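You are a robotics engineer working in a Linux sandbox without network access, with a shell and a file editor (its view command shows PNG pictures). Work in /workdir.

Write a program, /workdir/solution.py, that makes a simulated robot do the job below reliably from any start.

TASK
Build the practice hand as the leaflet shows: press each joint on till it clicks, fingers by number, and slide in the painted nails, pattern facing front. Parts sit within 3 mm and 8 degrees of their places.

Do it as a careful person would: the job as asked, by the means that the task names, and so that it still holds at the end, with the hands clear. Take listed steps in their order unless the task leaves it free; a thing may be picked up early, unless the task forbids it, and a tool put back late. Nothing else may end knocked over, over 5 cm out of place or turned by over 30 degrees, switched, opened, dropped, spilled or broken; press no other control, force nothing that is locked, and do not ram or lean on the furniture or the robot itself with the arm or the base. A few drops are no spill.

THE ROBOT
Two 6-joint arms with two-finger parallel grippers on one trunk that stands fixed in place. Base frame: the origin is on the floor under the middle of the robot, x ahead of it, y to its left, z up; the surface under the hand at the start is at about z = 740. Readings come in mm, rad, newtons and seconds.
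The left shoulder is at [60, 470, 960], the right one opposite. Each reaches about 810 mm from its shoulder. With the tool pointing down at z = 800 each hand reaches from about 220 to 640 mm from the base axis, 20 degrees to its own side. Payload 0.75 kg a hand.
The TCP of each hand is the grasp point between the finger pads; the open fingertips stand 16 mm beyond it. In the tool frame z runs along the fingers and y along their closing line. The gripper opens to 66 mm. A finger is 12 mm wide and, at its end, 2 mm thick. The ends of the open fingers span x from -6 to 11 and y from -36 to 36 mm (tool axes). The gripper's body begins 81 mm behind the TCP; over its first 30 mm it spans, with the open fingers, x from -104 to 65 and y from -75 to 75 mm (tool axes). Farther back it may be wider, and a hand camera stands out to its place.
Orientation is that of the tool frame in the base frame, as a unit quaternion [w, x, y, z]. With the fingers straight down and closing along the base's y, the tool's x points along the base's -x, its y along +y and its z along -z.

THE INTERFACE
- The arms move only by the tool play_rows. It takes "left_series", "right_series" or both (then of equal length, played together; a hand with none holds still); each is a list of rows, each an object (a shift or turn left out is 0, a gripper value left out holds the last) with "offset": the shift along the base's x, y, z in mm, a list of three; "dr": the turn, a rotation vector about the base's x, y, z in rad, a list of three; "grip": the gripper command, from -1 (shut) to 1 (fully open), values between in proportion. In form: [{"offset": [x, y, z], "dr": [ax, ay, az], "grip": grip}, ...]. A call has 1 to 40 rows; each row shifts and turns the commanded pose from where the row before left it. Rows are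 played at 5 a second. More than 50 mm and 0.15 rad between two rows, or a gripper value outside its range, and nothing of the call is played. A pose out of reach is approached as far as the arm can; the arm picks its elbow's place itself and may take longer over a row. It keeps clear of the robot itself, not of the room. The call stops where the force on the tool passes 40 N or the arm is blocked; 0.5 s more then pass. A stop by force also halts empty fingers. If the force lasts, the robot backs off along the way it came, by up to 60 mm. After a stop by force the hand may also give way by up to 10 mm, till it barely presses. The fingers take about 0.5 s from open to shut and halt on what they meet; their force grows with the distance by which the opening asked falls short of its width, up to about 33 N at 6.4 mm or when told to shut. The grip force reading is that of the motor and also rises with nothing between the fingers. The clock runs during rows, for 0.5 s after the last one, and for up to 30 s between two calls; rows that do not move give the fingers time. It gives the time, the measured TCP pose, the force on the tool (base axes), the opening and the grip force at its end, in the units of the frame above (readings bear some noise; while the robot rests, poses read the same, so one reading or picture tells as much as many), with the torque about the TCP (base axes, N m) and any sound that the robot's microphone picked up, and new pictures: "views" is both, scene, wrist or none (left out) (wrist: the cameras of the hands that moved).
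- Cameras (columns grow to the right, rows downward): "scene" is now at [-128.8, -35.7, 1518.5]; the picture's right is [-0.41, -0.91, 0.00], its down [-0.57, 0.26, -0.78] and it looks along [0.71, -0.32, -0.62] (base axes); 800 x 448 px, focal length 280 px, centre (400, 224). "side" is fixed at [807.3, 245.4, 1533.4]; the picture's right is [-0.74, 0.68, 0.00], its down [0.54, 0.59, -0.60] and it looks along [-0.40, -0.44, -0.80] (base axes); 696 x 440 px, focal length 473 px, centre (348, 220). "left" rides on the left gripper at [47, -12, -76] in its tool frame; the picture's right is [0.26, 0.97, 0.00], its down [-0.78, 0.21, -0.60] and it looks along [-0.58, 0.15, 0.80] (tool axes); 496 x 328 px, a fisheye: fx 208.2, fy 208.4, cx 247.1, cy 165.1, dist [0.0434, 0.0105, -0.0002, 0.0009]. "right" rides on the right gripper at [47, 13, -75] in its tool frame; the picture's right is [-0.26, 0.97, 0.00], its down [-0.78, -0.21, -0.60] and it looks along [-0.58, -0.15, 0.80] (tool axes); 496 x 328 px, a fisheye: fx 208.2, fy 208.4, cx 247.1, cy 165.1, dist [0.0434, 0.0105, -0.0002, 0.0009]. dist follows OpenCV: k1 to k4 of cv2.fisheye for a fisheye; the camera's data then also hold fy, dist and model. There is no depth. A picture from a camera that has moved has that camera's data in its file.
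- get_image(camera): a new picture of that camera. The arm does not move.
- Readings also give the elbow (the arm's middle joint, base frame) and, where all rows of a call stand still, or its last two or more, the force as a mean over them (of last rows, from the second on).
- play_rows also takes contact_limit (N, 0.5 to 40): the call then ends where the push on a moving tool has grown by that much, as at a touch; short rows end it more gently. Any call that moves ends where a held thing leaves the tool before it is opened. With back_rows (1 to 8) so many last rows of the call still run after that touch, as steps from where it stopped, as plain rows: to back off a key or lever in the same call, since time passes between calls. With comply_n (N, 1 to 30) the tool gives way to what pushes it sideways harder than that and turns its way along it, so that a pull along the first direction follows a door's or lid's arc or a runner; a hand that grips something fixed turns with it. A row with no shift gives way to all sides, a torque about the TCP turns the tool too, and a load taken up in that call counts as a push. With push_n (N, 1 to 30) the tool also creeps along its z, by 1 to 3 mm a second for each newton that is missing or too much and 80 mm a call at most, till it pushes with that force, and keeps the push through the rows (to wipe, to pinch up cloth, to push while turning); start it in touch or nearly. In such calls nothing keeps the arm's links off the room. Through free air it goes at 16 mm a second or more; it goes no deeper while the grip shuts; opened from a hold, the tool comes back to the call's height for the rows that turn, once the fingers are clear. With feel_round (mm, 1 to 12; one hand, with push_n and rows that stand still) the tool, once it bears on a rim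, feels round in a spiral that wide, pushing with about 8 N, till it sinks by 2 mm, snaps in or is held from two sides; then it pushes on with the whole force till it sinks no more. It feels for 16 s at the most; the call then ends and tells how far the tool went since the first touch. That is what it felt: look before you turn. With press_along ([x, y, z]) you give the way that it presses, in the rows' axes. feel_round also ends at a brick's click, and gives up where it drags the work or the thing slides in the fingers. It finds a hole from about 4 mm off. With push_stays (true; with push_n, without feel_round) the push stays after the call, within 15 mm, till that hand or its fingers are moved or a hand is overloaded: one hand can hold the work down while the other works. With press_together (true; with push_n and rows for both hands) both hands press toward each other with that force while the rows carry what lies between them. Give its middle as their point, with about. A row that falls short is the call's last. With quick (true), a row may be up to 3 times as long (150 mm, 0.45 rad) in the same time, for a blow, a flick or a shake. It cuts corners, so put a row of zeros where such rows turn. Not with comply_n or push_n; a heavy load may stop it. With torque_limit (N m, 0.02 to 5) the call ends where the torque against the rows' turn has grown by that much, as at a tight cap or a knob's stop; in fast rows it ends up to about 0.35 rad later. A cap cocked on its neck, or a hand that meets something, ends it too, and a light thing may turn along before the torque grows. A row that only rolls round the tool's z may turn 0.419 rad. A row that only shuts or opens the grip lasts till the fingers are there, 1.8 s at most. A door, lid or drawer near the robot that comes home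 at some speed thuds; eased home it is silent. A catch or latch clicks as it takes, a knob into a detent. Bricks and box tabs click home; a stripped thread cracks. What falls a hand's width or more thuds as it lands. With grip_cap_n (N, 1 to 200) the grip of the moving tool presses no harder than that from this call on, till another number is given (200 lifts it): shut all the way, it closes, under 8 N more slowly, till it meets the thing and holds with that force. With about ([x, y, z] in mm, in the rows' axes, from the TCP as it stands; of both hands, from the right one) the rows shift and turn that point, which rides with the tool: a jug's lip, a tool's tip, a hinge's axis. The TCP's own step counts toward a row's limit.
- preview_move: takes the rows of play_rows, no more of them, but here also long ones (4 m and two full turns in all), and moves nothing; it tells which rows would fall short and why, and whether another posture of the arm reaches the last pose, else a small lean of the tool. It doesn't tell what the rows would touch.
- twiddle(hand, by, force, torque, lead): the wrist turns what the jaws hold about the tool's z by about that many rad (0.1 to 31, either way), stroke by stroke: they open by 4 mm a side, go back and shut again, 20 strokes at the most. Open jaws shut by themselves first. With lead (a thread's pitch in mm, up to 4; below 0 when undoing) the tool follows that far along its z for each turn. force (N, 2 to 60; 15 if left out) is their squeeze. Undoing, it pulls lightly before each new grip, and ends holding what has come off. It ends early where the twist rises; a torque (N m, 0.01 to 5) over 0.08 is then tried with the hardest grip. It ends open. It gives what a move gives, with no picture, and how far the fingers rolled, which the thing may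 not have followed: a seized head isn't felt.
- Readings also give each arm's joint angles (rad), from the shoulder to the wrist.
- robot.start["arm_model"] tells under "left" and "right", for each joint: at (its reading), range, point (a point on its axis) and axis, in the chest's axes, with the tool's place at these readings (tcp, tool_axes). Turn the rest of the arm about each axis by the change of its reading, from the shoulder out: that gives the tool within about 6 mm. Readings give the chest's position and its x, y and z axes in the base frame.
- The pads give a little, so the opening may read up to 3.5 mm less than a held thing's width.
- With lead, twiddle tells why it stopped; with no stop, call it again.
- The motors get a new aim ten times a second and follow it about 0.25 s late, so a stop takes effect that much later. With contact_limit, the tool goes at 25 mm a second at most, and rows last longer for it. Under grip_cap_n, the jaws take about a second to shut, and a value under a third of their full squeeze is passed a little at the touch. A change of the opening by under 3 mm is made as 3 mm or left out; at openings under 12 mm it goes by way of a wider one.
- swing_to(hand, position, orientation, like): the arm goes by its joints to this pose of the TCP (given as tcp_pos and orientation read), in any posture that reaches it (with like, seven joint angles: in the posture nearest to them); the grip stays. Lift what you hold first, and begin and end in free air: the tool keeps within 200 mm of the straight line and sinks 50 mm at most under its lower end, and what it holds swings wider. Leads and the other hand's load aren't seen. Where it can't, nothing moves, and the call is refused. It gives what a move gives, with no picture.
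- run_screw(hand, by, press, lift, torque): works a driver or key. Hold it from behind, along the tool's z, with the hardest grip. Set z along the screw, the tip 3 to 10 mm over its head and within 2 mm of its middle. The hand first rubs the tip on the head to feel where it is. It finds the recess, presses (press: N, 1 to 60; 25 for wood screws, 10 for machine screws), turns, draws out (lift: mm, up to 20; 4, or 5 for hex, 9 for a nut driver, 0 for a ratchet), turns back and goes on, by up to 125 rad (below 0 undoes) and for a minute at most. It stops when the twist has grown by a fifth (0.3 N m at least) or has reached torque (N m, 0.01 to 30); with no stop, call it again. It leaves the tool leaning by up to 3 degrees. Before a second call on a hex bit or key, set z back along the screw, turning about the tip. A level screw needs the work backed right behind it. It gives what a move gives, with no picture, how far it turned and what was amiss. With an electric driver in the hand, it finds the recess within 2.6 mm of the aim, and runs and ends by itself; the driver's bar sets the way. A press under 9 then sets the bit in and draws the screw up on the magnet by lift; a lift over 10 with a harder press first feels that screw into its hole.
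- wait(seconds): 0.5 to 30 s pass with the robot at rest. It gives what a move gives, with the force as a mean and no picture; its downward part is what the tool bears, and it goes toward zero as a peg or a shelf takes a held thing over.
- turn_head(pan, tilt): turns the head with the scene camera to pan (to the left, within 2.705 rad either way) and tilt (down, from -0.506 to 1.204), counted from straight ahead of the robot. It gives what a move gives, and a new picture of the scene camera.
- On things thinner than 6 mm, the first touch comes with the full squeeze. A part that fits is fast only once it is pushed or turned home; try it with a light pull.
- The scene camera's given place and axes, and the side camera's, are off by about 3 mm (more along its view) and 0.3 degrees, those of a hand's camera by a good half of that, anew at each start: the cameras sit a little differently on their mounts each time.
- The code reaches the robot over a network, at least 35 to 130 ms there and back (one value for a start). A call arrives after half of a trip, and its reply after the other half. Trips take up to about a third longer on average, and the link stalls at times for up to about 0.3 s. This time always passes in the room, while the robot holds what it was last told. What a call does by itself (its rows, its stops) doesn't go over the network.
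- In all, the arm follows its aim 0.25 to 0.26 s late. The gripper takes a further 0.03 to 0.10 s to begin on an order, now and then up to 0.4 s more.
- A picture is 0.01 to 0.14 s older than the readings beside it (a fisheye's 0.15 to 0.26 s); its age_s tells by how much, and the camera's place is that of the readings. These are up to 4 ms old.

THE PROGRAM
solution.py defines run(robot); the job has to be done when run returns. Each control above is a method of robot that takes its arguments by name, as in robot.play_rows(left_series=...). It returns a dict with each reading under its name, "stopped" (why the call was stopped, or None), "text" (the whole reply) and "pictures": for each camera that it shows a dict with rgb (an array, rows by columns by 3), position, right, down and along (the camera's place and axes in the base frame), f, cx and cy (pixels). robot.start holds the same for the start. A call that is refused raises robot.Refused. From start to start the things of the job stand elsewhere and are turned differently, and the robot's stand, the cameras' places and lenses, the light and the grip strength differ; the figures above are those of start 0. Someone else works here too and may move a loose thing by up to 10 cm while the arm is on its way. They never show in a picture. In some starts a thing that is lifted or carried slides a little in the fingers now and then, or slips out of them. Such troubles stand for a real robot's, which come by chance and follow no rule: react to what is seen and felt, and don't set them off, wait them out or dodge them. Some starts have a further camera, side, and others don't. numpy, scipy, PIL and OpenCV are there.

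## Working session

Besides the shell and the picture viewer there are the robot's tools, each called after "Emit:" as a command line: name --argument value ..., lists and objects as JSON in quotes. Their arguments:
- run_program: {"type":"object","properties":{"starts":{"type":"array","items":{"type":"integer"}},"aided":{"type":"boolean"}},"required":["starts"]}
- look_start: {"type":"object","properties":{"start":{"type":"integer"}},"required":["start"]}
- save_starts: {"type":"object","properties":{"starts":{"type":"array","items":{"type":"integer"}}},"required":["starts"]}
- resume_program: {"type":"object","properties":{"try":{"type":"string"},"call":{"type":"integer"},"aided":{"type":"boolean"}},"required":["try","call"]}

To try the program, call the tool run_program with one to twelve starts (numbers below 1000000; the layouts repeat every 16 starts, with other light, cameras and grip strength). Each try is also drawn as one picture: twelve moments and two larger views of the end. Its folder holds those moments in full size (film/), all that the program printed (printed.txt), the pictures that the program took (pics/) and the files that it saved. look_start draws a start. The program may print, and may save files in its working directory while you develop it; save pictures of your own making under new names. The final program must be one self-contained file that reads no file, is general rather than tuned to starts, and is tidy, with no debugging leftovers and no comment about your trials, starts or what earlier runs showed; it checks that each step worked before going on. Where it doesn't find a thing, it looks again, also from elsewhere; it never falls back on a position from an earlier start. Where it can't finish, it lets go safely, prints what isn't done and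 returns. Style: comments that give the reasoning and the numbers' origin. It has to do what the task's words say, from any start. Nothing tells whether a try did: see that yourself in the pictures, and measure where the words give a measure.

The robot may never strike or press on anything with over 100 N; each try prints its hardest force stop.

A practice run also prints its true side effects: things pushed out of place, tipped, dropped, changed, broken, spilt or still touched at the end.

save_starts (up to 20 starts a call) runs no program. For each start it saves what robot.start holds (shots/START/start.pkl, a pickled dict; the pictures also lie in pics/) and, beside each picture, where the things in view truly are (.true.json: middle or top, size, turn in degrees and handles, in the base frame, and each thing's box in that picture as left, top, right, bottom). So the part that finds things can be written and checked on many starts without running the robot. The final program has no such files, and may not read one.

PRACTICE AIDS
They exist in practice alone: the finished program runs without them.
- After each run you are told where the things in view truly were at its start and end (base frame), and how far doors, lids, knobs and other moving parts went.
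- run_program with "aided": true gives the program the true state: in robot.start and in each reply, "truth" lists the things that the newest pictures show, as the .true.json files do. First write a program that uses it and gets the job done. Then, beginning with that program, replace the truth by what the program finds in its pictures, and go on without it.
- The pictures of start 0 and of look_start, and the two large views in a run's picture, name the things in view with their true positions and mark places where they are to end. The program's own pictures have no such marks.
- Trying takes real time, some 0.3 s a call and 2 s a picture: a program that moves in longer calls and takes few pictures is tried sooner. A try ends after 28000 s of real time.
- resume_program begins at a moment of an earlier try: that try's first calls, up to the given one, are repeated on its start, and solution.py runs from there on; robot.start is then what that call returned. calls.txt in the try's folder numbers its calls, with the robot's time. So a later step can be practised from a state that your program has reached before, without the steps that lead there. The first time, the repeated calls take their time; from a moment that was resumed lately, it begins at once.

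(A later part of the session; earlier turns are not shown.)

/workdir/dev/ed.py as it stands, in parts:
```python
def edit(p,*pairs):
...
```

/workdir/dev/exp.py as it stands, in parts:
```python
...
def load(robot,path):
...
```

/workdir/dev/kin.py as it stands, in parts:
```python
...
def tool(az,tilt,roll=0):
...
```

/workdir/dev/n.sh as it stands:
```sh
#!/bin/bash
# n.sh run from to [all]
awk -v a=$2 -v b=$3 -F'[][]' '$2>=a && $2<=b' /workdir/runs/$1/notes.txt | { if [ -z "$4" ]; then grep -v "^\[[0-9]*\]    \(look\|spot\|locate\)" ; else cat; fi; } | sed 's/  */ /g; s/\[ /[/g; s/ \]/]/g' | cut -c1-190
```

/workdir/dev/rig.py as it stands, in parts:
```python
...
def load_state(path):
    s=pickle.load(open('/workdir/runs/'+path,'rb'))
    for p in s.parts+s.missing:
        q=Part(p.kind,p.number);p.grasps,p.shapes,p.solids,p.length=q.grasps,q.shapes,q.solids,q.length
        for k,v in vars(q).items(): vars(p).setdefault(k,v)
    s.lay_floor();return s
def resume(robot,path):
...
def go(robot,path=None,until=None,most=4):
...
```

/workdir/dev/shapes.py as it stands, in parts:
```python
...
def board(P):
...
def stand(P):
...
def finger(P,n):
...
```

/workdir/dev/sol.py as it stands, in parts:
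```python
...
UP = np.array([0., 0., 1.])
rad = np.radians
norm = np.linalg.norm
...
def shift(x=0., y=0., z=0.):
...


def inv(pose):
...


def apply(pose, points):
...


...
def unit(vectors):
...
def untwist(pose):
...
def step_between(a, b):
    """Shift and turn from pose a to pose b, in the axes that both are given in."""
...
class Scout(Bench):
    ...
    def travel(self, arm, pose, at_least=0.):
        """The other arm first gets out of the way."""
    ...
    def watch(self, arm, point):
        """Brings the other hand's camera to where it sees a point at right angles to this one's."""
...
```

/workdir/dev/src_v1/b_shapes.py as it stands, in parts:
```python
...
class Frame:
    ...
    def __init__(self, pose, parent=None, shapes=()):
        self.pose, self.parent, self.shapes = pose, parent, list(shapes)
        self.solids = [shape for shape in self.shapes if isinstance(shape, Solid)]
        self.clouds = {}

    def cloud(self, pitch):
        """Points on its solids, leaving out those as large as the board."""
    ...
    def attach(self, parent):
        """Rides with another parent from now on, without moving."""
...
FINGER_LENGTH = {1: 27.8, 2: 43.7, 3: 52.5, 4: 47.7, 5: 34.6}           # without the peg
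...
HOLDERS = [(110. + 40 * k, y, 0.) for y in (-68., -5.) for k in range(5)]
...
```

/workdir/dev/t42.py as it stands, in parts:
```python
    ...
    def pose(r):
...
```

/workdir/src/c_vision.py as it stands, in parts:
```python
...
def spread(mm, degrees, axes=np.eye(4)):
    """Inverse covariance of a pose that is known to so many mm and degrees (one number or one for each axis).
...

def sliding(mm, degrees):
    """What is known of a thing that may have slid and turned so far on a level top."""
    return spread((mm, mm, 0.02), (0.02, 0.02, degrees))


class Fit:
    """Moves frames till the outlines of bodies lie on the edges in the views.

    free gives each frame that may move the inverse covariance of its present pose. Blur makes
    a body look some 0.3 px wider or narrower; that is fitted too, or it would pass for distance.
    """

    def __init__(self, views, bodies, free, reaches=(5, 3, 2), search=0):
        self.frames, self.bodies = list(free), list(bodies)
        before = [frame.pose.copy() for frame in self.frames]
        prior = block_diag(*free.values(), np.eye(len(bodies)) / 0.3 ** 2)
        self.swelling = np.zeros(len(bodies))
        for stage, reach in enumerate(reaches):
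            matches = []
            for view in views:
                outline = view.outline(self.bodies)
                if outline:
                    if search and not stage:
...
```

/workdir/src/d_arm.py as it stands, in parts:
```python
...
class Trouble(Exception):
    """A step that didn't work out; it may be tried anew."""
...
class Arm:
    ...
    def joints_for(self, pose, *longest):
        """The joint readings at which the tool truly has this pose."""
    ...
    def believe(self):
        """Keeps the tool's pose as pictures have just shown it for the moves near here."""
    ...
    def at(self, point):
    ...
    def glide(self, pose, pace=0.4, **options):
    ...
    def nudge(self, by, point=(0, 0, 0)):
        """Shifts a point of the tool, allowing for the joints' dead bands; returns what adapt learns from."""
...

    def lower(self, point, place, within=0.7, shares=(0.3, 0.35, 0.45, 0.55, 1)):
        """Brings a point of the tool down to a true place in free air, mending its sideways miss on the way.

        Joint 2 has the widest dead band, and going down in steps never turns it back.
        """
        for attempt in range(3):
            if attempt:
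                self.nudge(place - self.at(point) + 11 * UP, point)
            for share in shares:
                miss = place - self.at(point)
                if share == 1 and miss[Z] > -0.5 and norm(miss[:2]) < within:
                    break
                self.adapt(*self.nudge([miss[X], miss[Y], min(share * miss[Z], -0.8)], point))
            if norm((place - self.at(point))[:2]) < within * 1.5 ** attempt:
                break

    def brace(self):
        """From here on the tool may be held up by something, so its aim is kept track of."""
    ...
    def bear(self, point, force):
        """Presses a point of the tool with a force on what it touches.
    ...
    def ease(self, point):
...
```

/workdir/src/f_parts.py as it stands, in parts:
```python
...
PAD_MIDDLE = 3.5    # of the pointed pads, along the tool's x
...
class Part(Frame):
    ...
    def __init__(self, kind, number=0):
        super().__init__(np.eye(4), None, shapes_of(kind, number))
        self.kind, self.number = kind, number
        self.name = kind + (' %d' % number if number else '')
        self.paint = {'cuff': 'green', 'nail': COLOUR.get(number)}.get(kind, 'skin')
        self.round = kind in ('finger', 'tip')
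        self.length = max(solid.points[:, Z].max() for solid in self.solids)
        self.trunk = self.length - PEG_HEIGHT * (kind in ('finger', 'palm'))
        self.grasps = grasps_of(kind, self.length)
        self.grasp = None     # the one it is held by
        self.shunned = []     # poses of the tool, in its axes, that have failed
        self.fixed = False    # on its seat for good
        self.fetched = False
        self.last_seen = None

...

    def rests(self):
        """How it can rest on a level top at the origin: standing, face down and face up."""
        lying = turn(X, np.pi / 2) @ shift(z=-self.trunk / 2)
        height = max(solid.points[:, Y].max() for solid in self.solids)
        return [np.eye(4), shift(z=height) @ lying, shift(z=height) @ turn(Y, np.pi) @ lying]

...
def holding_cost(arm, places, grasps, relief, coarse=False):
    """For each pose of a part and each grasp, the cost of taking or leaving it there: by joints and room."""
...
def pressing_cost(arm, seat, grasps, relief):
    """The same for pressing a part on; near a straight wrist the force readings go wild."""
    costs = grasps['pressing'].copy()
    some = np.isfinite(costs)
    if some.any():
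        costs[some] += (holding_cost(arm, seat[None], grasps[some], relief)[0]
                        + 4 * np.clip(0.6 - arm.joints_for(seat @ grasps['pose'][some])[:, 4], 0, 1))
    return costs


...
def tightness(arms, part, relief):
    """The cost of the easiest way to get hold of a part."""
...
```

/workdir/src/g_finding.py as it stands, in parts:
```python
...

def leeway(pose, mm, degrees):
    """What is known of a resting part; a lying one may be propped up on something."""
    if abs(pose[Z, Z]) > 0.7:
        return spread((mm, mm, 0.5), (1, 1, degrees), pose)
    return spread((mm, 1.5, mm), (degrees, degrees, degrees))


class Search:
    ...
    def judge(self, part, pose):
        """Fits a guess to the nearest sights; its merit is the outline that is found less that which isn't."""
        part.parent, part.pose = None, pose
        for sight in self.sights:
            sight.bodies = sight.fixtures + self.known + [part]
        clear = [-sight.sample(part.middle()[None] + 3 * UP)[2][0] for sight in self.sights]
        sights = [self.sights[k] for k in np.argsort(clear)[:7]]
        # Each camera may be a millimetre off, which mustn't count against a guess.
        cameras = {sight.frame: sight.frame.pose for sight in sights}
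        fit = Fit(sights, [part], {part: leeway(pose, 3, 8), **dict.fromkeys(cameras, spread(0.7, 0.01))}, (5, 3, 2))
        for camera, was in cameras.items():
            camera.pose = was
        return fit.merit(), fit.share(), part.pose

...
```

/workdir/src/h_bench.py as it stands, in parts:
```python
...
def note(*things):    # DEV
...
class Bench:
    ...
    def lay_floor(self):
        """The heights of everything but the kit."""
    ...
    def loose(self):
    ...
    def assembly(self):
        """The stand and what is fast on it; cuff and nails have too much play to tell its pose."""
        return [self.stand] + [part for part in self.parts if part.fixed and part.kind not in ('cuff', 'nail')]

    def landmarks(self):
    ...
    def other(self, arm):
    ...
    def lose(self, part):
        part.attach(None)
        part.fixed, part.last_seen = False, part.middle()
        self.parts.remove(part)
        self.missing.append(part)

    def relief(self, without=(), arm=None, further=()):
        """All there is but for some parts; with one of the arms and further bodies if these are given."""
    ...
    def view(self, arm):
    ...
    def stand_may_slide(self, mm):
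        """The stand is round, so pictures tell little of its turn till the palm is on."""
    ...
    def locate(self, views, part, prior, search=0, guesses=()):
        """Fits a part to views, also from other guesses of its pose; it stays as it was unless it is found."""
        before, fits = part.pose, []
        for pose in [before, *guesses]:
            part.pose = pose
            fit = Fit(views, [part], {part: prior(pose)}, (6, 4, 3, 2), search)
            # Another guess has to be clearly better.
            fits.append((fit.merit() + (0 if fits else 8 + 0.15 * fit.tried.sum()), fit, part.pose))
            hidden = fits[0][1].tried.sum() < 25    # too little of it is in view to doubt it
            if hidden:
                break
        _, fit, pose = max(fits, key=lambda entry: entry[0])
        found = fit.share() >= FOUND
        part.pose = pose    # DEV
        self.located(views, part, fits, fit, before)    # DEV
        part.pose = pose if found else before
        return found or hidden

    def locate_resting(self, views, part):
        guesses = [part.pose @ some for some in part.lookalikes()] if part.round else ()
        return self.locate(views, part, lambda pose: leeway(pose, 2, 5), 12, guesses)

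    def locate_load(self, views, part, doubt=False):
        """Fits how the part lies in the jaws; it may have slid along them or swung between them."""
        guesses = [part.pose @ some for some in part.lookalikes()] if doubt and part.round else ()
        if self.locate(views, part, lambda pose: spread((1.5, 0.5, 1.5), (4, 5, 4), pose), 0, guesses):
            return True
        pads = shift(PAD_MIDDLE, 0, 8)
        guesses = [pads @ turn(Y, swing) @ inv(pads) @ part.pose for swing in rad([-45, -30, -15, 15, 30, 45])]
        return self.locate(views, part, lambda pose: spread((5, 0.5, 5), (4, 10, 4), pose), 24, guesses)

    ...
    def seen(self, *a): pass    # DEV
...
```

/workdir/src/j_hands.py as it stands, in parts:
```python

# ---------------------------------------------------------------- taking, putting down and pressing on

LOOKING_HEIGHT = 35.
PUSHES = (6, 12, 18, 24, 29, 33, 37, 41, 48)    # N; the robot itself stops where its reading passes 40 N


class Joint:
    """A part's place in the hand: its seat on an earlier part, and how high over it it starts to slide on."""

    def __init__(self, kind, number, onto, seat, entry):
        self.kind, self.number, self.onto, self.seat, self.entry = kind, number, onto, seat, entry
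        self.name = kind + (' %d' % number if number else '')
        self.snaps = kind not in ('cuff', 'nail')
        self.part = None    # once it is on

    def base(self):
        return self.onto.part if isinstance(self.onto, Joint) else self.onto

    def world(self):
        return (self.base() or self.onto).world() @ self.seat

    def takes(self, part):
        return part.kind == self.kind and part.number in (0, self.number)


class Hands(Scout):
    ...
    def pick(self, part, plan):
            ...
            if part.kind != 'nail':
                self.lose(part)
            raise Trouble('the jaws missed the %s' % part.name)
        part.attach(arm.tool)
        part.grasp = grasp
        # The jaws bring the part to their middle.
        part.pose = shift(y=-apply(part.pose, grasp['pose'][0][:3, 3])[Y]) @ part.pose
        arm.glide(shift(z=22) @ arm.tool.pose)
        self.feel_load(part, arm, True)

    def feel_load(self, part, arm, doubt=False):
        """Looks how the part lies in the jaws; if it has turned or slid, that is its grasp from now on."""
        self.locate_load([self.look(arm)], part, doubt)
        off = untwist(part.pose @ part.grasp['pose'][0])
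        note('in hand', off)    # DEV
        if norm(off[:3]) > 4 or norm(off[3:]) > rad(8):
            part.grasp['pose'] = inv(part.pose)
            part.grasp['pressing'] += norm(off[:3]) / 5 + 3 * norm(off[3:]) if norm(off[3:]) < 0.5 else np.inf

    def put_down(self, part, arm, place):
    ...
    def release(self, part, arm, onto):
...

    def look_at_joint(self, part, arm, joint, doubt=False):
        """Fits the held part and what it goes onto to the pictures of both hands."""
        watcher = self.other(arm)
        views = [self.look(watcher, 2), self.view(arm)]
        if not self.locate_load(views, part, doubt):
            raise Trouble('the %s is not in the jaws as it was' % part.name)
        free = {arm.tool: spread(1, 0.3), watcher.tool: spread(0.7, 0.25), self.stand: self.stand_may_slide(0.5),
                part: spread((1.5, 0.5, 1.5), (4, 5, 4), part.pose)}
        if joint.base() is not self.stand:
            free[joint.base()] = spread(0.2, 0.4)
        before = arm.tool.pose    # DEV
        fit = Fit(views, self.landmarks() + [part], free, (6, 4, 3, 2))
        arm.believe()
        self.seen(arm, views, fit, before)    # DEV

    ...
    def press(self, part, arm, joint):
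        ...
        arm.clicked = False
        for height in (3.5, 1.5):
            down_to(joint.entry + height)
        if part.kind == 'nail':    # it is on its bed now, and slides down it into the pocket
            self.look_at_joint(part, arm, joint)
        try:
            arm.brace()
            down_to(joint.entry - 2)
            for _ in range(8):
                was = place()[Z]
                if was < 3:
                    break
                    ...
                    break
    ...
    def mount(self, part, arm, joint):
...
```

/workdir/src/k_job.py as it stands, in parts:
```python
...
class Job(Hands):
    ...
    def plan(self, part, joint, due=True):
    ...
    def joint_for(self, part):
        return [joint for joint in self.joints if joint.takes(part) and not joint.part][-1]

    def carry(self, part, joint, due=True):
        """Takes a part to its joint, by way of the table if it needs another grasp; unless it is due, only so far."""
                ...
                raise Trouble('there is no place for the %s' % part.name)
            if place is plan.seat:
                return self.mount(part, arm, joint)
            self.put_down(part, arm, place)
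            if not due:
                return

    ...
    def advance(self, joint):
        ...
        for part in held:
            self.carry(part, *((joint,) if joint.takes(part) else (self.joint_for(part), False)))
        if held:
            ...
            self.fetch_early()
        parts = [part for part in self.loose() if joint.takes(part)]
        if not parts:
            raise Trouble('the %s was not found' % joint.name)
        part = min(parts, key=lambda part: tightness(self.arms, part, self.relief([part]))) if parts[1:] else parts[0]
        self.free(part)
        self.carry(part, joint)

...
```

Emit:
resume_program --try "039_start20" --call 416 --aided true

```text
start 20: the program ran to its end; ended at 1205 s after 214 calls; force stops 0; side effects: ph tip is still touched; picture: runs/043_start20/film.png
truly, at the start (base frame, mm): wrist cuff middle [499.0, 63.0, 759.0], turned 16.0 degrees; painted nail middle [605.0, -238.0, 769.0], turned -90.0 degrees; painted nail middle [605.0, -318.0, 769.0], turned -90.0 degrees; painted nail middle [605.0, -198.0, 769.0], turned -90.0 degrees; painted nail middle [605.0, -158.0, 769.0], turned -90.0 degrees; painted nail middle [605.0, -278.0, 769.0], turned -90.0 degrees; practice palm middle [588.0, 138.0, 795.0], turned -90.0 degrees; practice thumb middle [377.0, -273.0, 748.0], turned -173.0 degrees; practice fingertip middle [538.0, -158.0, 766.0], turned -90.0 degrees; practice finger middle [475.0, -158.0, 774.0], turned -90.0 degrees; practice fingertip middle [573.0, -209.0, 757.0], turned -146.0 degrees; practice finger middle [457.0, -321.0, 756.0], turned -19.0 degrees; practice fingertip middle [538.0, -238.0, 766.0], turned -90.0 degrees; practice finger middle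 [475.0, -198.0, 776.0], turned -90.0 degrees; practice fingertip middle [678.0, -248.0, 749.0], turned 14.0 degrees; practice finger middle [475.0, -238.0, 770.0], turned -90.0 degrees
truly, at the end (base frame, mm): wrist cuff middle [539.0, -44.0, 777.0], turned -102.0 degrees; painted nail middle [605.0, -238.0, 769.0], turned -90.0 degrees; painted nail middle [605.0, -318.0, 769.0], turned -90.0 degrees; painted nail middle [605.0, -278.0, 769.0], turned -90.0 degrees; practice palm middle [542.0, -29.0, 835.0], turned -101.0 degrees; practice thumb middle [553.0, 27.0, 859.0], turned -102.0 degrees; practice fingertip middle [544.0, -34.0, 965.0], turned -100.0 degrees; practice finger middle [547.0, -7.0, 900.0], turned -98.0 degrees; practice fingertip middle [572.0, -209.0, 757.0], turned -146.0 degrees; practice finger middle [542.0, -32.0, 904.0], turned -97.0 degrees; practice fingertip middle [538.0, -238.0, 766.0], turned -90.0 degrees; practice finger middle [537.0, -57.0, 902.0], turned -101.0 degrees; practice fingertip middle [678.0, -248.0, 749.0], turned 14.0 degrees; practice finger middle [532.0, -82.0, 895.0], turned -98.0 degrees; practice fingertip middle [512.0, -363.0, 750.0], turned 62.0 degrees; practice stand middle [539.0, -44.0, 778.0], turned -102.0 degrees
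```

```bash
cd /workdir; dev/n.sh 043_start20 440 700 | cut -c1-260; grep TEXT runs/043_start20/notes.txt | cut -c1-500 | head -5
```

```text
[441] check [-0.1 0.3 0.4 0.9 0.9 -1.4]
[441] #### off [2. 0.]
[447] seen [2.2 0.4 9.5 0.5 -0. 1.]
[448] bear 2.0 [1.3 -0.2 8.3] [-0.6 1.1 1.6]
[449] bear 4.0 [0.6 -0.4 7.5] [5.8 5.5 4.9]
[450] bear 6.0 [0.4 -0.2 6.1] [2.8 3.1 3.4]
[453] seen [-0.1 -0.2 7. 0.8 -0.4 2.2]
[454] TEXT ['the right tool went since the first touch: [-0.9, 0.0, -0.4]'] None
[454] felt [-1.8 -0.1 0.1] [5.3 5.3 9.2] 18.2
[456] seen [0.1 0.1 0.9 1.5 -0.1 4.]
[458] stand? [0. 0. 2. 2. 4. 0. 4. 5.] [0. 0. 2. 34. 47. 0. 25. 34.]
[462] above [5.1 -1.1 16.3 -0.6 -1. 1.9] stand [0.1 -1.4 -2.7]
[462] #### off [0. 2.]
[475] seen [1. 1.9 10.2 0.8 -1.3 2.3]
[476] bear 2.0 [0.1 1.1 8.8] [1.5 0.6 2.2]
[477] bear 4.0 [-0.4 1. 6.8] [1.9 1.5 3.8]
[478] bear 6.0 [-0.1 0.3 2.] [-4.3 -2.1 3.4]
[485] above [0.6 1.5 22.4 -1.6 0.9 0.1] stand [0.7 -1. -3.6]
[485] #### off [0. -2.]
[498] seen [-0.5 -2.5 11.2 -0.9 0.4 0.9]
[499] bear 2.0 [-0.3 -2.8 9.8] [0.7 0. 3.2]
[500] bear 4.0 [0.1 -4.1 9.9] [-2.6 -1.3 3.7]
[501] bear 6.0 [0. -3.8 9.8] [1.8 1.9 8.3]
[504] seen [0.5 -3.1 11.5 -0.4 0.2 -0.2]
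[505] TEXT ['the right tool went since the first touch: [-0.4, 2.0, -6.7]', 'stopped in row 3 (right hand): it sank and bears again, or is held from two sides; the commanded pose is now the 
[505] felt [-3.1 0.3 0.6] [1.6 0.6 1.9] 7.1
[507] seen [-0.6 0.7 0.8 1.2 0.6 2.9]
[513] above [1. -4. 21.2 -0. -0. 0.3] stand [-1.1 -2.2 -7.3]
[513] #### off [-3. 0.]
[532] seen [-4.4 -2. 11. 1.1 -1.1 0.]
[533] bear 2.0 [-4.8 -1.4 9.2] [3.5 3.5 6.]
[534] bear 4.0 [-4.8 -1.2 9.1] [-1.4 -1.8 7.7]
[535] bear 6.0 [-5.3 -1.3 9.1] [0.8 -0.3 10.5]
[538] seen [-3.5 -0.9 9.7 1.3 -0.7 0.8]
[539] TEXT ['the right tool went since the first touch: [-0.8, -0.1, -2.7]'] None
[539] felt [-7.2 0.9 6.6] [-1.8 -1.5 11.3] 17.7
[541] seen [-0.9 0.1 7.1 0.7 -6.7 -0.3]
[547] above [-1.9 0. 9.8 -0.6 -1.8 0.4] stand [-1.1 -2.4 -7.2]
[547] #### off [0. 3.]
[560] seen [0.4 3.1 13. -1. 0.2 -0.7]
[561] bear 2.0 [0.8 2.4 9.2] [-0.4 0.1 2.5]
[562] bear 4.0 [0.2 2.7 9.1] [2.4 1. 6.8]
[563] bear 6.0 [-0.4 3. 9.] [1.4 0.6 9.5]
[566] seen [-0.1 3.2 9.3 -0.6 -0.4 -0.7]
[567] TEXT ['the right tool went since the first touch: [-5.7, -1.8, -5.5]', 'stopped in row 3 (right hand): it sank and bears again, or is held from two sides; the commanded pose is now the
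[567] felt [-0.8 -0.4 4.] [-3.3 -1.2 -1.6] 19.1
[569] seen [-0.2 0. 4.1 -0. -0.4 3.1]
[575] above [0.2 3.2 22. -0.2 0.1 -1.] stand [-1.3 -2.5 -9.6]
[575] #### off [0. -3.]
[587] seen [0.2 -3. 11. 1.1 0.2 -1.1]
[588] bear 2.0 [0.5 -3.5 9.4] [0.3 0.2 3.]
[589] bear 4.0 [-0.2 -3.3 9.3] [0.6 0.2 5.2]
[590] bear 6.0 [-0.2 -3.4 9.2] [-0.6 -1. 7.8]
[593] seen [0. -4.1 9.9 1.3 -0. -1.2]
[594] TEXT ['the right tool went since the first touch: [0.9, -1.4, -2.7]'] None
[594] felt [-2.7 -0.4 6.6] [0.3 -2.2 9.4] 18.5
[596] seen [-0.5 -0.5 7.4 1.4 -4.1 -4.]
[602] above [0.4 -12.2 7.2 -1.5 -0.3 -2.2] stand [-1.7 -3.1 -9.]
[602] #### off [2.5 2.5]
[615] seen [3.3 1.2 10. -1.8 -1.2 -1.9]
[616] bear 2.0 [2.8 1. 8.9] [-0.9 1.3 5.4]
[617] bear 4.0 [2.7 0.9 8.6] [0.7 2.7 5.5]
[618] bear 6.0 [1.9 0.8 8.3] [3. 4.1 7.7]
[621] seen [1.9 0.8 8.7 -1. -0.9 -2.2]
[622] TEXT ['the right tool went since the first touch: [-3.2, -1.9, -5.6]', 'stopped in row 3 (right hand): it sank and bears again, or is held from two sides; the commanded pose is now the
[622] felt [1.1 -0.4 3.] [-2.8 0.8 -0.9] 9.0
[624] seen [0.2 -0. 2.8 -0. 0.1 -0.2]
[630] above [2.8 1.3 21.1 -0.8 0.3 -1.3] stand [-2.8 -3.1 -10.7]
[454] TEXT ['the right tool went since the first touch: [-0.9, 0.0, -0.4]'] None
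[505] TEXT ['the right tool went since the first touch: [-0.4, 2.0, -6.7]', 'stopped in row 3 (right hand): it sank and bears again, or is held from two sides; the commanded pose is now the measured one'] stopped in row 3 (right hand): it sank a
[539] TEXT ['the right tool went since the first touch: [-0.8, -0.1, -2.7]'] None
[567] TEXT ['the right tool went since the first touch: [-5.7, -1.8, -5.5]', 'stopped in row 3 (right hand): it sank and bears again, or is held from two sides; the commanded pose is now the measured one'] stopped in row 3 (right hand): it sank a
[594] TEXT ['the right tool went since the first touch: [0.9, -1.4, -2.7]'] None
```

```bash
cd /workdir; dev/n.sh 039_start17 488 515 all | cut -c1-200; sed -n 1,60p dev/off.py | cut -c1-220
```

```text
[488] eased [-0.6 -0.1 0.5] [-3.3 -1. -1.8]
[488] on finger 4 [-0.6 -0.1 0.5 -0.2 0.5 1.3]
[491] look l board 80/98 stand 7/9 palm 108/141 finger2 38/51 finger3 39/57 finger1 37/54 finger4 30/45 [-0.1 -0.2 -0.1 -0. -0.1 -0.] stand [-1.9 -1.1 2.4]
[491] ===== finger 5 t=925
[491] finger 5 [476.8 -238.3 765.4] right 0.0 az90 t30 [-0.5 0. 20.1]
[494] look r board 168/185 stand 35/44 palm 70/85 finger2 13/21 finger3 14/16 finger1 11/13 finger4 23/25 [0.1 0.1 -0.5 -0.1 -0.3 0.1] stand [-1.6 -0.5 2.6]
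[494] locate finger 5 66/74 [-0.1 -0. -0.2 0.1 0.3 -3.] [77, 45, 16, 20, 12, 27, 30, 13, 6, 5]
[499] gripped 16.5 [-0.5 0.7 -1. 0.1 -0.2 0.2] [0. -0.9 2.5]
[501] look r board 95/110 palm 35/37 finger2 2/8 finger3 15/16 finger4 12/12 [0.2 -0.2 0.8 -0.1 0.3 0.1] stand [-1.5 -0.2 2.7]
[501] locate finger 5 43/47 [-0.8 0.1 -0.2 -0.2 0. -0.2] [54, 39, 17, 26, 13, 20, 23, 6, -4, 4]
[501] in hand [-0.5 -0.2 -0.6 -0.2 0.1 0.6]
[503] look r board 46/46 stand 36/36 palm 42/45 finger3 6/6 finger4 26/32 [0. 0.1 -0.5 0. -0.1 0.] stand [-1.4 -0.8 2.3]
[504] watch az-44 t48 185.0
[506] look l board 126/140 stand 9/11 palm 110/151 finger2 41/64 finger3 19/55 finger1 44/49 finger4 29/60 [0.2 -0. -0.4 -0.1 -0.2 -0.1] stand [-1.4 -0.9 2.5]
[507] locate finger 5 45/63 [-1. -0.2 -1. 1. -0.6 -137.3] [25, 15, 0, 4, 27, -2, -10, 0, -23, -4]
[507] look r board 168/182 stand 58/63 palm 160/207 finger2 41/64 finger3 20/55 finger1 45/48 finger4 28/60 finger5 40/63 [-0.1 0.3 0.2 0. 0.1 0.] stand [-1.3 -0.9 2.5]
[507] miss [0.6 -0.7 2.7 0.2 -3. 139.4]
[507] TROUBLE the finger 5 lies askew in the jaws
[509] ===== finger 5 t=963
[512] look r board 126/132 [0.1 -0.2 0.3 -0.1 0.4 -0.] stand [-1.3 -0.9 2.5]
[513] watch az-75 t72 220.0
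[515] look l board 83/88 palm 73/106 finger2 44/44 finger3 19/25 finger1 35/41 finger4 29/36 [0.8 -0.1 0.1 0. -0. -0.] stand [-2.2 -0.6 2.4]
"""offline access to a run's traces"""
from rig import *
class N: n=0
import collections;CASTS=collections.defaultdict(list)
R[0]=N;sol.note=lambda *a:print(*[fmt(t) for t in a]);Search.told=lambda s,spot,J:print('   spot',spot,', '.join('%s %d %.2f'%(p.name,m,sh) for m,sh,M,p in J[:3]))
def stream(path):
    out=[]
    with open('/workdir/runs/'+path,'rb') as f:
        while True:
            try: out.append(pickle.load(f))
            except EOFError: return out
def body(name,M):
    if name[:3]=='jaw': b=Frame(M,None,jaw_shapes(int(name[3:])))
    elif name in('board','stand'): b=Frame(M,None,{'board':board_shapes,'stand':stand_shapes}[name]())
    else:
        k=name.split();b=Part(k[0],int(k[1]) if k[1:] else 0);b.pose=M
    b.name=name;return b
def views(run,entry):
    B=[body(n,M) for n,M,f in entry[2][0][2]];fitted=[b for b,(n,M,f) in zip(B,entry[2][0][2]) if f]
    V=[]
    for file,cam,_ in entry[2]:
        v=View(pic_file('/workdir/runs/%s/%s'%(run,picname(run,file))),Frame(cam),B);v.file=file;V.append(v)
    return V,fitted
@functools.lru_cache(None)
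def picmap(run):
    C=[n for n,k,kw,r in stream(run+'/calls.pkl') if kw.get('views') or k in('turn_head','get_image')]
    F=sorted((f for f in os.listdir('/workdir/runs/%s/pics'%run) if f.endswith('.png') and f[:4]!='000_'),key=lambda f:int(f.split('_')[0]))
    return dict(zip(C[::-1],F[::-1])) if len(C)<=len(F) else dict(zip(C,F))
def picname(run,file): return 'pics/'+picmap(run)[int(file.split('/')[1].split('_')[0])]
def sights(run,a,b):
    S=[]
    for e in stream(run+'/trace.pkl'):
        if a<=e[0]<=b and e[1]=='look' and len(e[2])==1:
            (v,),_=views(run,e);S.append(Sight(v,v.bodies[:2],v.bodies[-4:],CASTS[v.file[-6:]]));S[-1].file=v.file
    return S
def show(run,calls,out='/workdir/v/a.png',tag=None,scale=2,cols=2,zoom=None):
    I=[]
    for e in stream(run+'/trace.pkl'):
        if e[0] in calls and tag in(None,e[1]):
            V,F=views(run,e)
            for v in V:
                if zoom:
                    u=v.pixels(F[-1].middle()[None] if hasattr(F[-1],'middle') else F[-1].pose[None,:3,3])[0];im=draw(v,F,scale,(u[0]-zoom,u[1]-zoom,u[0]+zoom,u[1]+zoom),2.)
                else: im=draw(v,F,scale)
                cv2.putText(im,'%d %s'%(e[0],e[1]),(2,12),0,.45,(0,255,255),1);I.append(im)
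    mont(I,out,cols)
if __name__=='__main__':
    import argparse
    p=argparse.ArgumentParser();p.add_argument('run');p.add_argument('calls',type=int,nargs='+');p.add_argument('-t');p.add_argument('-s',type=float,default=1.5);p.add_argument('-c',type=int,default=2);p.add_argument('-z
    a=p.parse_args();show(a.run,a.calls,tag=a.t,scale=a.s,cols=a.c,zoom=a.z)
```

```bash
cd /workdir; python dev/off.py 039_start17 507 -t look -s 4 -z 85 -c 2
```

```text
(no output)
```

View /workdir/v/a.png

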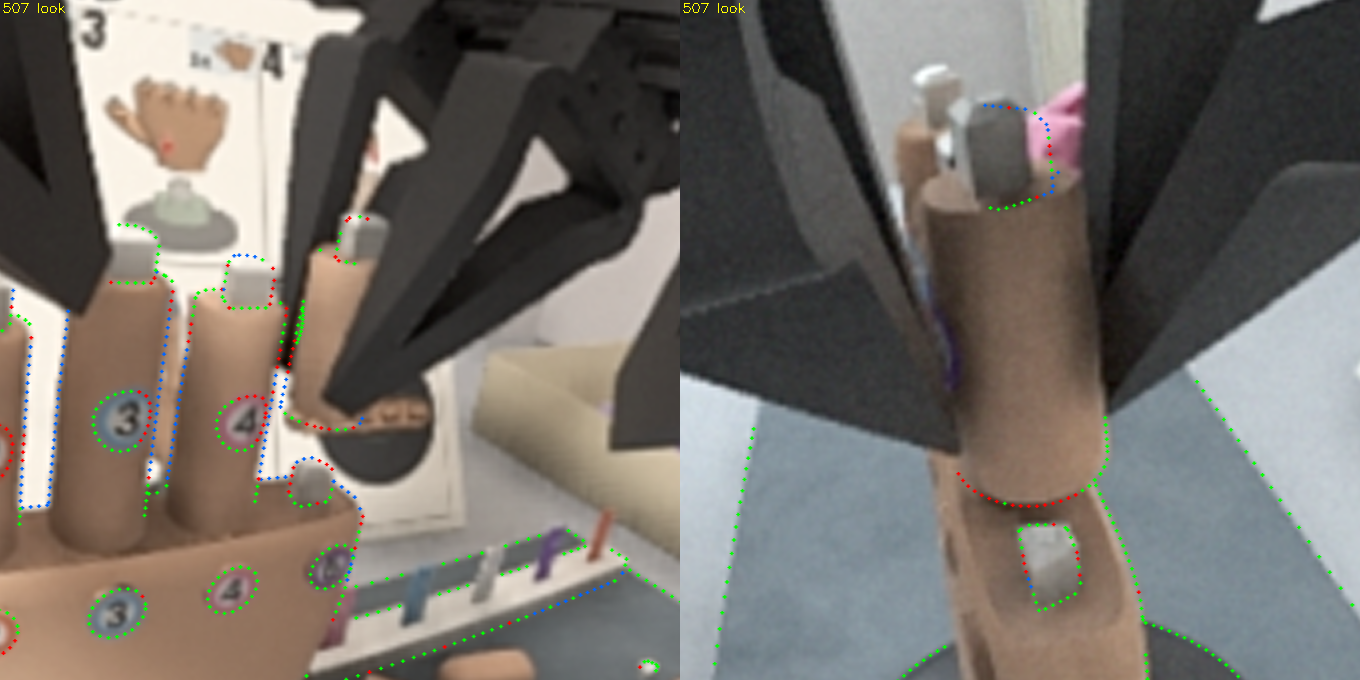

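```bash
cd /workdir; cat > dev/t45.py <<'E'
from dbg import *
from scipy.optimize import linear_sum_assignment as lsa
for s in range(16):
    T={}
    for f in glob.glob(f'/workdir/shots/{s}/pics/*.true.json'):
        th=[t for t in json.load(open(f))['things'] if 'thumb' in t['name'] or 'finger' in t['name']]
        if len(th)==10:
            T={k+1:th[2*k+1]['centre'] for k in range(5)}
    if not T: print(s,'?');continue
    y0=-48-50*(s==0);H=np.array([(538,y0-110-40*k) for k in range(5)]);P=np.array([T[k+1] for k in range(5)])
    D=norm(P[:,None,:2]-H[None],axis=2);stand=P[:,2]>763
    C=D**2-1e6*(stand[:,None]&(D<6))
    print(s,[(int(p[0]-h[0]),int(p[1]-h[1])) for p,h in zip(P,H)],lsa(C)[1]+1,lsa(D)[1]+1,lsa(np.sqrt(D))[1]+1)
E
python dev/t45.py
```

```text
0 [(-13, 25), (-13, 9), (0, 0), (10, -15), (125, 27)] [1 2 3 5 4] [1 2 3 4 5] [1 2 3 4 5]
1 ?
2 [(19, 11), (52, 235), (12, 29), (158, 67), (-44, 40)] [2 1 3 4 5] [2 1 3 4 5] [1 3 2 5 4]
3 ?
4 ?
5 ?
6 ?
7 [(100, -35), (-20, -39), (-80, 133), (37, -49), (174, -8)] [2 3 1 5 4] [2 3 1 5 4] [2 3 1 5 4]
8 ?
9 ?
10 ?
11 [(20, -15), (24, -59), (27, 286), (62, -100), (174, 51)] [2 3 1 5 4] [2 3 1 5 4] [2 3 1 5 4]
12 ?
13 [(45, 202), (0, 0), (40, 45), (199, -10), (37, -8)] [1 2 3 4 5] [1 2 3 4 5] [1 2 3 4 5]
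14 ?
15 ?
```

```bash
cd /workdir; cat dev/ed.py; python - <<'E'
import sys;sys.path.insert(0,'dev')
from ed import edit
s=open('src/j_hands.py').read()
i=s.index("    def look_at_joint")
s=s[:i]+'''

# ---------------------------------------------------------------- fitting a part

PUSHES = (6, 12, 18, 24, 29, 33, 37, 41, 48)    # N; the robot itself stops where its reading passes 40 N
# The tips look alike, but each has its catch at the height of its own finger: a shorter finger holds
# it up early, and on a longer one it never clicks. On its own, a push of 4 N stops it this high over its seat.
TIP_CATCH = 6.
PLAY = spread(0.3, (1, 1, 3.5))    # of a part on its peg


class Fitting:
    """Puts the part that an arm holds onto its joint, while the other hand watches."""

    def __init__(self, hands, part, arm, joint):
        self.hands, self.part, self.arm, self.joint = hands, part, arm, joint
        # The height over the seat down to which nothing can touch.
        self.free = joint.entry
        if part.kind == 'tip':
            self.free = max(self.free, max(FINGER_LENGTH.values()) - FINGER_LENGTH[joint.number] + TIP_CATCH + 2)

    def foot(self):
        """The part's foot in the axes of the tool."""
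        return self.part.pose[:3, 3]

    def place(self):
        """The part's foot in the axes of its seat."""
        return apply(inv(self.joint.world()), self.arm.at(self.foot()))

    def over(self, height):
        """The part's pose so high over its seat; a nail keeps in front of its bed till it has passed the tip's crown."""
        return self.joint.world() @ shift(0, -1.5 * (self.part.kind == 'nail' and height > self.joint.entry + 4), height)

    def miss(self, height):
        return step_between(self.part.world(), self.over(height))

    def pads(self):
        """The point of the part's axis that lies between the pads, in the axes of the tool."""
        return apply(self.part.pose, (0, 0, apply(inv(self.part.pose), (PAD_MIDDLE, 0, 8))[Z]))

    def look(self, doubt=False):
        """Fits the held part and all that is built to the pictures of both hands."""
        hands, part, arm, watcher = self.hands, self.part, self.arm, self.hands.other(self.arm)
        views = [hands.look(watcher, 2), hands.view(arm)]
        free = {arm.tool: spread(1, 0.3), watcher.tool: spread(0.7, 0.25), hands.stand: hands.stand_may_slide(0.5),
                **dict.fromkeys(hands.assembly()[1:], PLAY)}
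        before = arm.tool.pose    # DEV
        Fit(views, hands.landmarks(), free, (6, 4, 3))
        if not hands.locate_load(views, part, doubt):
            raise Trouble('the %s is not in the jaws as it was' % part.name)
        fit = Fit(views, hands.landmarks() + [part], {**free, part: in_jaws(part.pose)}, (3, 2))
        arm.believe()
        part.revise_grasp()
        hands.seen(arm, views, fit, before)    # DEV

    def hover(self, doubt):
        """Holds the part upright and turned the right way, well clear of the joint."""
        height = self.free + 16
        for attempt in range(4):
            if attempt or not doubt:
                self.arm.glide(self.over(height) @ inv(self.part.pose))
            self.look(doubt and not attempt)
            miss = self.miss(height)
            note('miss', miss)    # DEV
            if norm(miss[:3]) > 15 or norm(miss[3:]) > rad(25):
                raise Trouble('the %s lies askew in the jaws' % self.part.name)
            if norm(miss[:3]) < 6 and norm(miss[3:]) < rad(2 + attempt / 2):
                break

    def sink(self, height, step):
        """Lets the part down the joint's axis, mending its sideways miss; tells if it got so low.

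        It gives up once the aim has gained 9 mm on the tool, which is a push of 4 to 5 N.
        """
        owed = 0
        while self.place()[Z] > height + 1 and owed < 9:
            was = self.place()[Z]
            if not owed and was > self.joint.entry:
                self.arm.brace()
            down = np.clip(was - height, 2, step)
            self.arm.nudge(self.over(was - down)[:3, 3] - self.arm.at(self.foot()), self.foot())
            owed = max(0, owed + down - (was - self.place()[Z]))
            note('to', was - down, self.place(), self.arm.force, 'owed', owed)    # DEV
        return owed < 9

    def engage(self):
        """Brings the part down till it has begun to slide on; tells if it did, rather than being another finger's tip."""
        part, arm, entry = self.part, self.arm, self.joint.entry
        self.hands.travel(arm, self.over(self.free + 16) @ inv(part.pose))
        self.hands.look(arm, 2)
        arm.glide(self.over(self.free + 16) @ inv(part.pose))
        self.hands.watch(arm, self.over(entry + 6)[:3, 3])
        for attempt in range(5):
            self.hover(not attempt)
            arm.lower(self.foot(), self.over(self.free + 5.5)[:3, 3], 1.2)
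            arm.brace()
            if self.sink(entry + 5.5, 3):
                self.look()
                miss = self.miss(entry + 5.5)
                note('check', miss)    # DEV
                if norm(miss[:2]) > 3.5 or norm(miss[3:]) > rad(4.5):
                    continue
                # The chamfers draw it in from 2 mm off; the rest is mended on the way.
                if self.sink(entry + 1.5, 2) and self.sink(entry - 2.5, 2):
                    return True
            self.look()
            aside, height = norm(self.place()[:2]), self.place()[Z]
            note('held up', self.place(), self.miss(height))    # DEV
            arm.ease(self.pads())
            if part.kind == 'tip' and (height > entry + 3 or attempt and aside < 1.5):
                length = FINGER_LENGTH[self.joint.number] + height - TIP_CATCH
                part.made_for = min(FINGER_LENGTH, key=lambda n: abs(FINGER_LENGTH[n] - length))
                arm.glide(shift(z=15) @ arm.tool.pose)
                return False
        raise Trouble('the %s does not line up' % part.name)

    def push(self, forces):
        """Pushes harder and harder till the part clicks or, if it has no catch, is down; then once more to seat it."""
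        arm, snaps = self.arm, self.joint.snaps
        # The push has to point into the stand's foot, or the stand tips over its rim.
        middle = self.hands.stand.world()[:3, 3]
        outward = (arm.at(self.pads()) - middle) * [1, 1, 0]
        way = unit(middle + outward * min(1, 40 / (norm(outward) + 1e-9)) - arm.at(self.pads())) if snaps else -UP
        try:
            for force in forces:
                if arm.clicked or not snaps and self.place()[Z] < 2 or norm(self.place()[:2]) > 10:
                    break
                arm.bear(self.pads(), force * way)
                note('bear', force, self.place(), arm.force, self.miss(0)[3:] * 57.3)    # DEV
            for _ in range(3):
                was = self.place()[Z]
                if was > 1 or not snaps:
                    arm.bear(self.pads(), (14 if snaps else 3) * way)
                    note('seat', self.place(), arm.force)    # DEV
                if was - self.place()[Z] < 1:
                    break
            arm.ease(self.pads())
        except Stopped:
            pass    # at its force limit the robot backs off by itself

    def press(self):
        """Slides the part the rest of the way and presses it home; tells if it is on."""
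        snaps, nail = self.joint.snaps, self.part.kind == 'nail'
        self.sink(0, 4 if nail else 7)
        self.push(PUSHES if snaps else (3, 5, 7) if nail else (3, 6, 6, 9, 9))
        if not self.arm.clicked and (snaps or self.place()[Z] > 3):
            # Once more, set straight; one swift push gets a little further before the robot stops it.
            self.look()
            note('again', self.miss(0))    # DEV
            self.arm.glide(self.over(max(self.place()[Z], 1) + 1) @ inv(self.part.pose))
            self.push((12, 24, 52) if snaps else (3, 5, 7, 9))
            self.look()
        return self.arm.clicked or self.place()[Z] < 3

    def carry_out(self):
        """Tells if the part is on, rather than being another finger's tip."""
        part, joint = self.part, self.joint
        self.arm.clicked = False
        part.grasp['pressing'] += 1.5    # should this fail time and again, another grasp comes out cheaper
        if not self.engage():
            part.refused.append(joint.number)
            note('REFUSED', part.made_for)    # DEV
            return False
        if not self.press():
            raise Trouble('the %s did not go home' % part.name)
        part.attach(joint.base())
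        note('on', joint.name, untwist(inv(joint.seat) @ part.pose), 'click' * self.arm.clicked)    # DEV
        part.pose = part.home = joint.seat
        joint.part = part
        self.hands.release(part, self.arm, joint.base())
        self.hands.look(self.hands.other(self.arm), 3)
        return True
'''
open('src/j_hands.py','w').write(s)
edit('src/j_hands.py',
"PUSHES = (6, 12, 18, 24, 29, 33, 37, 41, 48)    # N; the robot itself stops where its reading passes 40 N\n\n\nclass Joint","\n\nclass Joint",
"taking, putting down and pressing on","taking and putting down",
'''        self.feel_load(part, arm, True)

    def feel_load(self, part, arm, doubt=False):
        """Looks how the part lies in the jaws; if it has turned or slid, that is its grasp from now on."""
        self.locate_load([self.look(arm)], part, doubt)
        off = untwist(part.pose @ part.grasp['pose'][0])
        note('in hand', off)    # DEV
        if norm(off[:3]) > 4 or norm(off[3:]) > rad(8):
            part.grasp['pose'] = inv(part.pose)
            part.grasp['pressing'] += norm(off[:3]) / 5 + 3 * norm(off[3:]) if norm(off[3:]) < 0.5 else np.inf
''','''        self.locate_load([self.look(arm)], part, True)
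        note('in hand', untwist(part.pose @ part.grasp['pose'][0]))    # DEV
        part.revise_grasp()
''')
edit('src/f_parts.py',
"        self.fixed = False    # on its seat for good\n","        self.made_for = 0     # the finger that a tip has been felt to belong to\n        self.refused = []     # the fingers that it has not fitted\n",
"    def rests(self):",'''    def revise_grasp(self):
        """If it has turned or slid in the jaws, that is its grasp from now on."""
        off = untwist(self.pose @ self.grasp['pose'][0])
        if norm(off[:3]) > 4 or norm(off[3:]) > rad(8):
            self.grasp['pose'] = inv(self.pose)
            self.grasp['pressing'] += norm(off[:3]) / 5 + 3 * norm(off[3:]) if norm(off[3:]) < 0.5 else np.inf

    def rests(self):''',
'''    """The same for pressing a part on; near a straight wrist the force readings go wild."""''',
'''    """The same for pressing a part on; a nearly straight elbow moves in jerks, and at such a wrist the force readings go wild."""''',
'''        costs[some] += (holding_cost(arm, seat[None], grasps[some], relief)[0]
                        + 4 * np.clip(0.6 - arm.joints_for(seat @ grasps['pose'][some])[:, 4], 0, 1))''',
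'''        q = arm.joints_for(seat @ grasps['pose'][some])
        costs[some] += (holding_cost(arm, seat[None], grasps[some], relief)[0]
                        + 2 * np.clip(1.1 - q[:, 2], 0, 1) + 4 * np.clip(0.6 - q[:, 4], 0, 1))''')
edit('src/b_shapes.py',"        self.clouds = {}\n","        self.clouds = {}\n        self.home = None    # the pose that it keeps near to, once it is fast on its parent\n")
edit('src/c_vision.py',"before = [frame.pose.copy() for frame in self.frames]","before = [frame.pose if frame.home is None else frame.home for frame in self.frames]",
"the inverse covariance of its present pose. Blur makes\n    a body look","the inverse covariance of its present pose, or of its home. Blur\n    makes a body look",
"def sliding(mm, degrees):",'''def in_jaws(pose):
    """What is known of a part's pose in the jaws; it can't move across them."""
    return spread((1.5, 0.5, 1.5), (4, 5, 4), pose)


def sliding(mm, degrees):''')
edit('src/h_bench.py',"if part.fixed and part.kind","if part.home is not None and part.kind",
"part.fixed, part.last_seen = False, part.middle()","part.home, part.last_seen = None, part.middle()",
"lambda pose: spread((1.5, 0.5, 1.5), (4, 5, 4), pose), 0","in_jaws, 0",
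"lambda pose: leeway(pose, 2, 5)","lambda pose: leeway(pose, 2, 5, 0.4)",
"8 + 0.15 * fit.tried.sum()","10 + 0.2 * fit.tried.sum()")
edit('src/g_finding.py','''def leeway(pose, mm, degrees):
    """What is known of a resting part; a lying one may be propped up on something."""''','''def leeway(pose, mm, degrees, propped):
    """What is known of a resting part; a lying one may be propped up on something by so many mm."""''',
"spread((mm, 1.5, mm), (degrees, degrees, degrees))","spread((mm, mm, propped), degrees, pose)",
"leeway(pose, 3, 8)","leeway(pose, 3, 8, 1.5)")
edit('src/d_arm.py',"within=0.7, shares","within, shares","for attempt in range(3):\n            if attempt:","for attempt in range(2):\n            if attempt:",
"< within * 1.5 ** attempt:","< 1.5 * within:")
edit('src/k_job.py',
'''        return [joint for joint in self.joints if joint.takes(part) and not joint.part][-1]
''','''        """Where a part belongs; for a tip that hasn't been felt yet, the last finger."""
        joints = [joint for joint in self.joints if joint.takes(part) and not joint.part]
        return next((joint for joint in joints if joint.number == part.made_for), joints[-1])

    def likeliest(self, joint):
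        """The loose part for a joint; the tips' holders are in the order of the fingers."""
        def doubts(part):
            off = norm((apply(self.board.pose, HOLDERS[5:]) - part.middle())[:, :2], axis=1)
            number = part.made_for or (off.argmin() + 1) * (off.min() < 4)
            return (part.refused.count(joint.number), number not in (0, joint.number), number != joint.number,
                    off[joint.number - 1])

        return min(filter(joint.takes, self.loose()), key=doubts, default=None)
''',
'''            if place is plan.seat:
                return self.mount(part, arm, joint)
            self.put_down''','''            if place is plan.seat:
                if Fitting(self, part, arm, joint).carry_out():
                    return
                return self.carry(part, self.joint_for(part), False)
            self.put_down''',
'''            self.carry(part, *((joint,) if joint.takes(part) else (self.joint_for(part), False)))''',
'''            due = joint.takes(part) and part.made_for in (0, joint.number)
            self.carry(part, joint if due else self.joint_for(part), due)''',
'''        parts = [part for part in self.loose() if joint.takes(part)]
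        if not parts:
            raise Trouble('the %s was not found' % joint.name)
        part = min(parts, key=lambda part: tightness(self.arms, part, self.relief([part]))) if parts[1:] else parts[0]
''','''        part = self.likeliest(joint)
        if not part:
            raise Trouble('the %s was not found' % joint.name)
''',"for _ in range(8):","for _ in range(12):")
edit('dev/rig.py',"    s.lay_floor();return s","""        if vars(p).pop('fixed',False): p.home=p.pose
    for a in s.arms:
        for f in [a.tool,a.camera]+a.jaws+[s.board,s.stand]: vars(f).setdefault('home',None)
    s.lay_floor();return s""")
E
grep -n "fixed" src/*.py dev/t30.py; python dev/build.py; cat > solution.py <<'E'
import sys; sys.path.insert(0,'/workdir/dev')
from rig import go
def run(robot): go(robot,'039_start20/s0416.pkl',most=6)
E
cat dev/t30.py | cut -c1-200
```

```text
def edit(p,*pairs):
    p='/workdir/'+p;s=open(p).read()
    for a,b in zip(pairs[::2],pairs[1::2]):
        assert a in s,a
        s=s.replace(a,b)
    open(p,'w').write(s)
"""kinematic dry run of the planner on the true layouts"""
from t17 import *
import io,contextlib
class Kin:
    def __init__(s,st):
        s.start=pickle.load(open(f'/workdir/shots/{st}/start.pkl','rb'));s.r={k:v for k,v in s.start.items() if k!='pictures'};s.n=0;s.rows=0;s.hold=18;s.minspare=9
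        s.M={h:forward(h,np.delete(s.r[h+'_joint angles'],2)) for h in SIDE}
    def play_rows(s,views=None,**kw):
        (k,rows),=kw.items();h=k.split('_')[0];M=s.M[h];s.n+=1;s.rows+=len(rows)
        reach=lambda M:norm((M[:3,3]-shoulder(h))[:2])
        for r in rows:
            six=np.r_[r.get('offset',[0,0,0]),r.get('dr',[0,0,0])]
            assert norm(six[:3])<=50 and norm(six[3:])<=.15,six
            N=stepped(M,six);N[2,3]-=.038*(reach(N)-reach(M));M=N
            if 'grip' in r: s.r[h+'_gripper_width']=33*(r['grip']+1) or s.hold
            s.minspare=min(s.minspare,spare(inverse(h,M)))
        s.M[h]=M;q=inverse(h,M);x,y,z,w=Rotation.from_matrix(M[:3,:3]).as_quat()
        s.r.update({h+'_tcp_pos':M[:3,3].copy(),h+'_orientation':[w,x,y,z],h+'_joint angles':np.insert(q,2,0),'text':'','stopped':None});return dict(s.r)
class Dry(Job):
    def look(s,*a): pass
    def view(s,*a): pass
    def sight(s,*a): pass
    def check_loose(s,*a): pass
    def look_for(s,part,arm): s.robot.hold=18 if part.round else None
    def locate_load(s,*a): return True
    def look_at_joint(s,*a): pass
    def search(s):
        s.parts+=s.missing;s.missing=[]
    def press(s,part,arm,joint):
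        s.align(part,arm,joint);arm.glide(joint.world()@inv(part.pose));s.txt.append('> '+describe(arm.tool.pose));return True
    def pick(s,part,plan):
        c,arm,g=plan.first_grasp();s.robot.hold=g['width'][0];s.look_for=lambda *a:0
        s.txt.append('| %s@%d,%d %.1f %s %s%s'%(part.name,*part.middle()[:2],c,arm.hand[0],describe(part.world()@g['pose'][0]),'*'*int(g['makeshift'][0]>0)));super().pick(part,plan)
    def checkpoint(s,j):
        t=' '.join(s.txt)
        if t and (s.loud or t.count('|')>2 or '*' in t or 'blocker' in t or 'early' in t): print('  ',t,'%.0fs'%(time.time()-s.t))
        s.txt=[];s.t=time.time()
sol.BAND[:]=1e-5
def dry(st,loud=False,change=None):
    r=Kin(st);w=Dry(r);w.txt=[];w.loud=loud;w.t=t=time.time()
    sol.note=lambda *a:w.txt.append(str(a)) if a[0] in('early','blocker') or loud and a[0]=='watch' else 0
    w.board.pose=shift(543,-98 if st==0 else -48,748)@turn(Z,rad(-90));w.board_found=True;w.parts=true_parts(st);w.missing=[]
    for k in range(5-sum(p.kind=='tip' for p in w.parts)):
        p=Part('tip');p.pose=shift(511+30*k,-372,750)@turn(Z,rad(59))@turn(X,rad(90))@shift(z=-18);w.parts.append(p)
    for n,c in zip((4,3,1,5,2),RACK_SLOTS):
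        if not any(p.name=='nail %d'%n for p in w.parts): p=Part('nail',n);p.pose=w.board.pose@shift(*c);w.parts.append(p)
    if change: change(w)
    w.clutter=np.where((PL[:,0]>555)&(PL[:,1]<-405),810,740.);w.lay_floor();print('== start',st,len(w.parts))
    try:
        for a in w.arms: w.park(a)
        w.build()
    except Trouble as e: print('GIVE UP',e)
    w.checkpoint(0);w.finish();print('   calls',r.n,'rows',r.rows,'spare %.2f'%r.minspare,'%.0fs'%(time.time()-t))
if __name__=='__main__':
    for a in sys.argv[1:]: dry(abs(int(a)),a[0]=='+')
```

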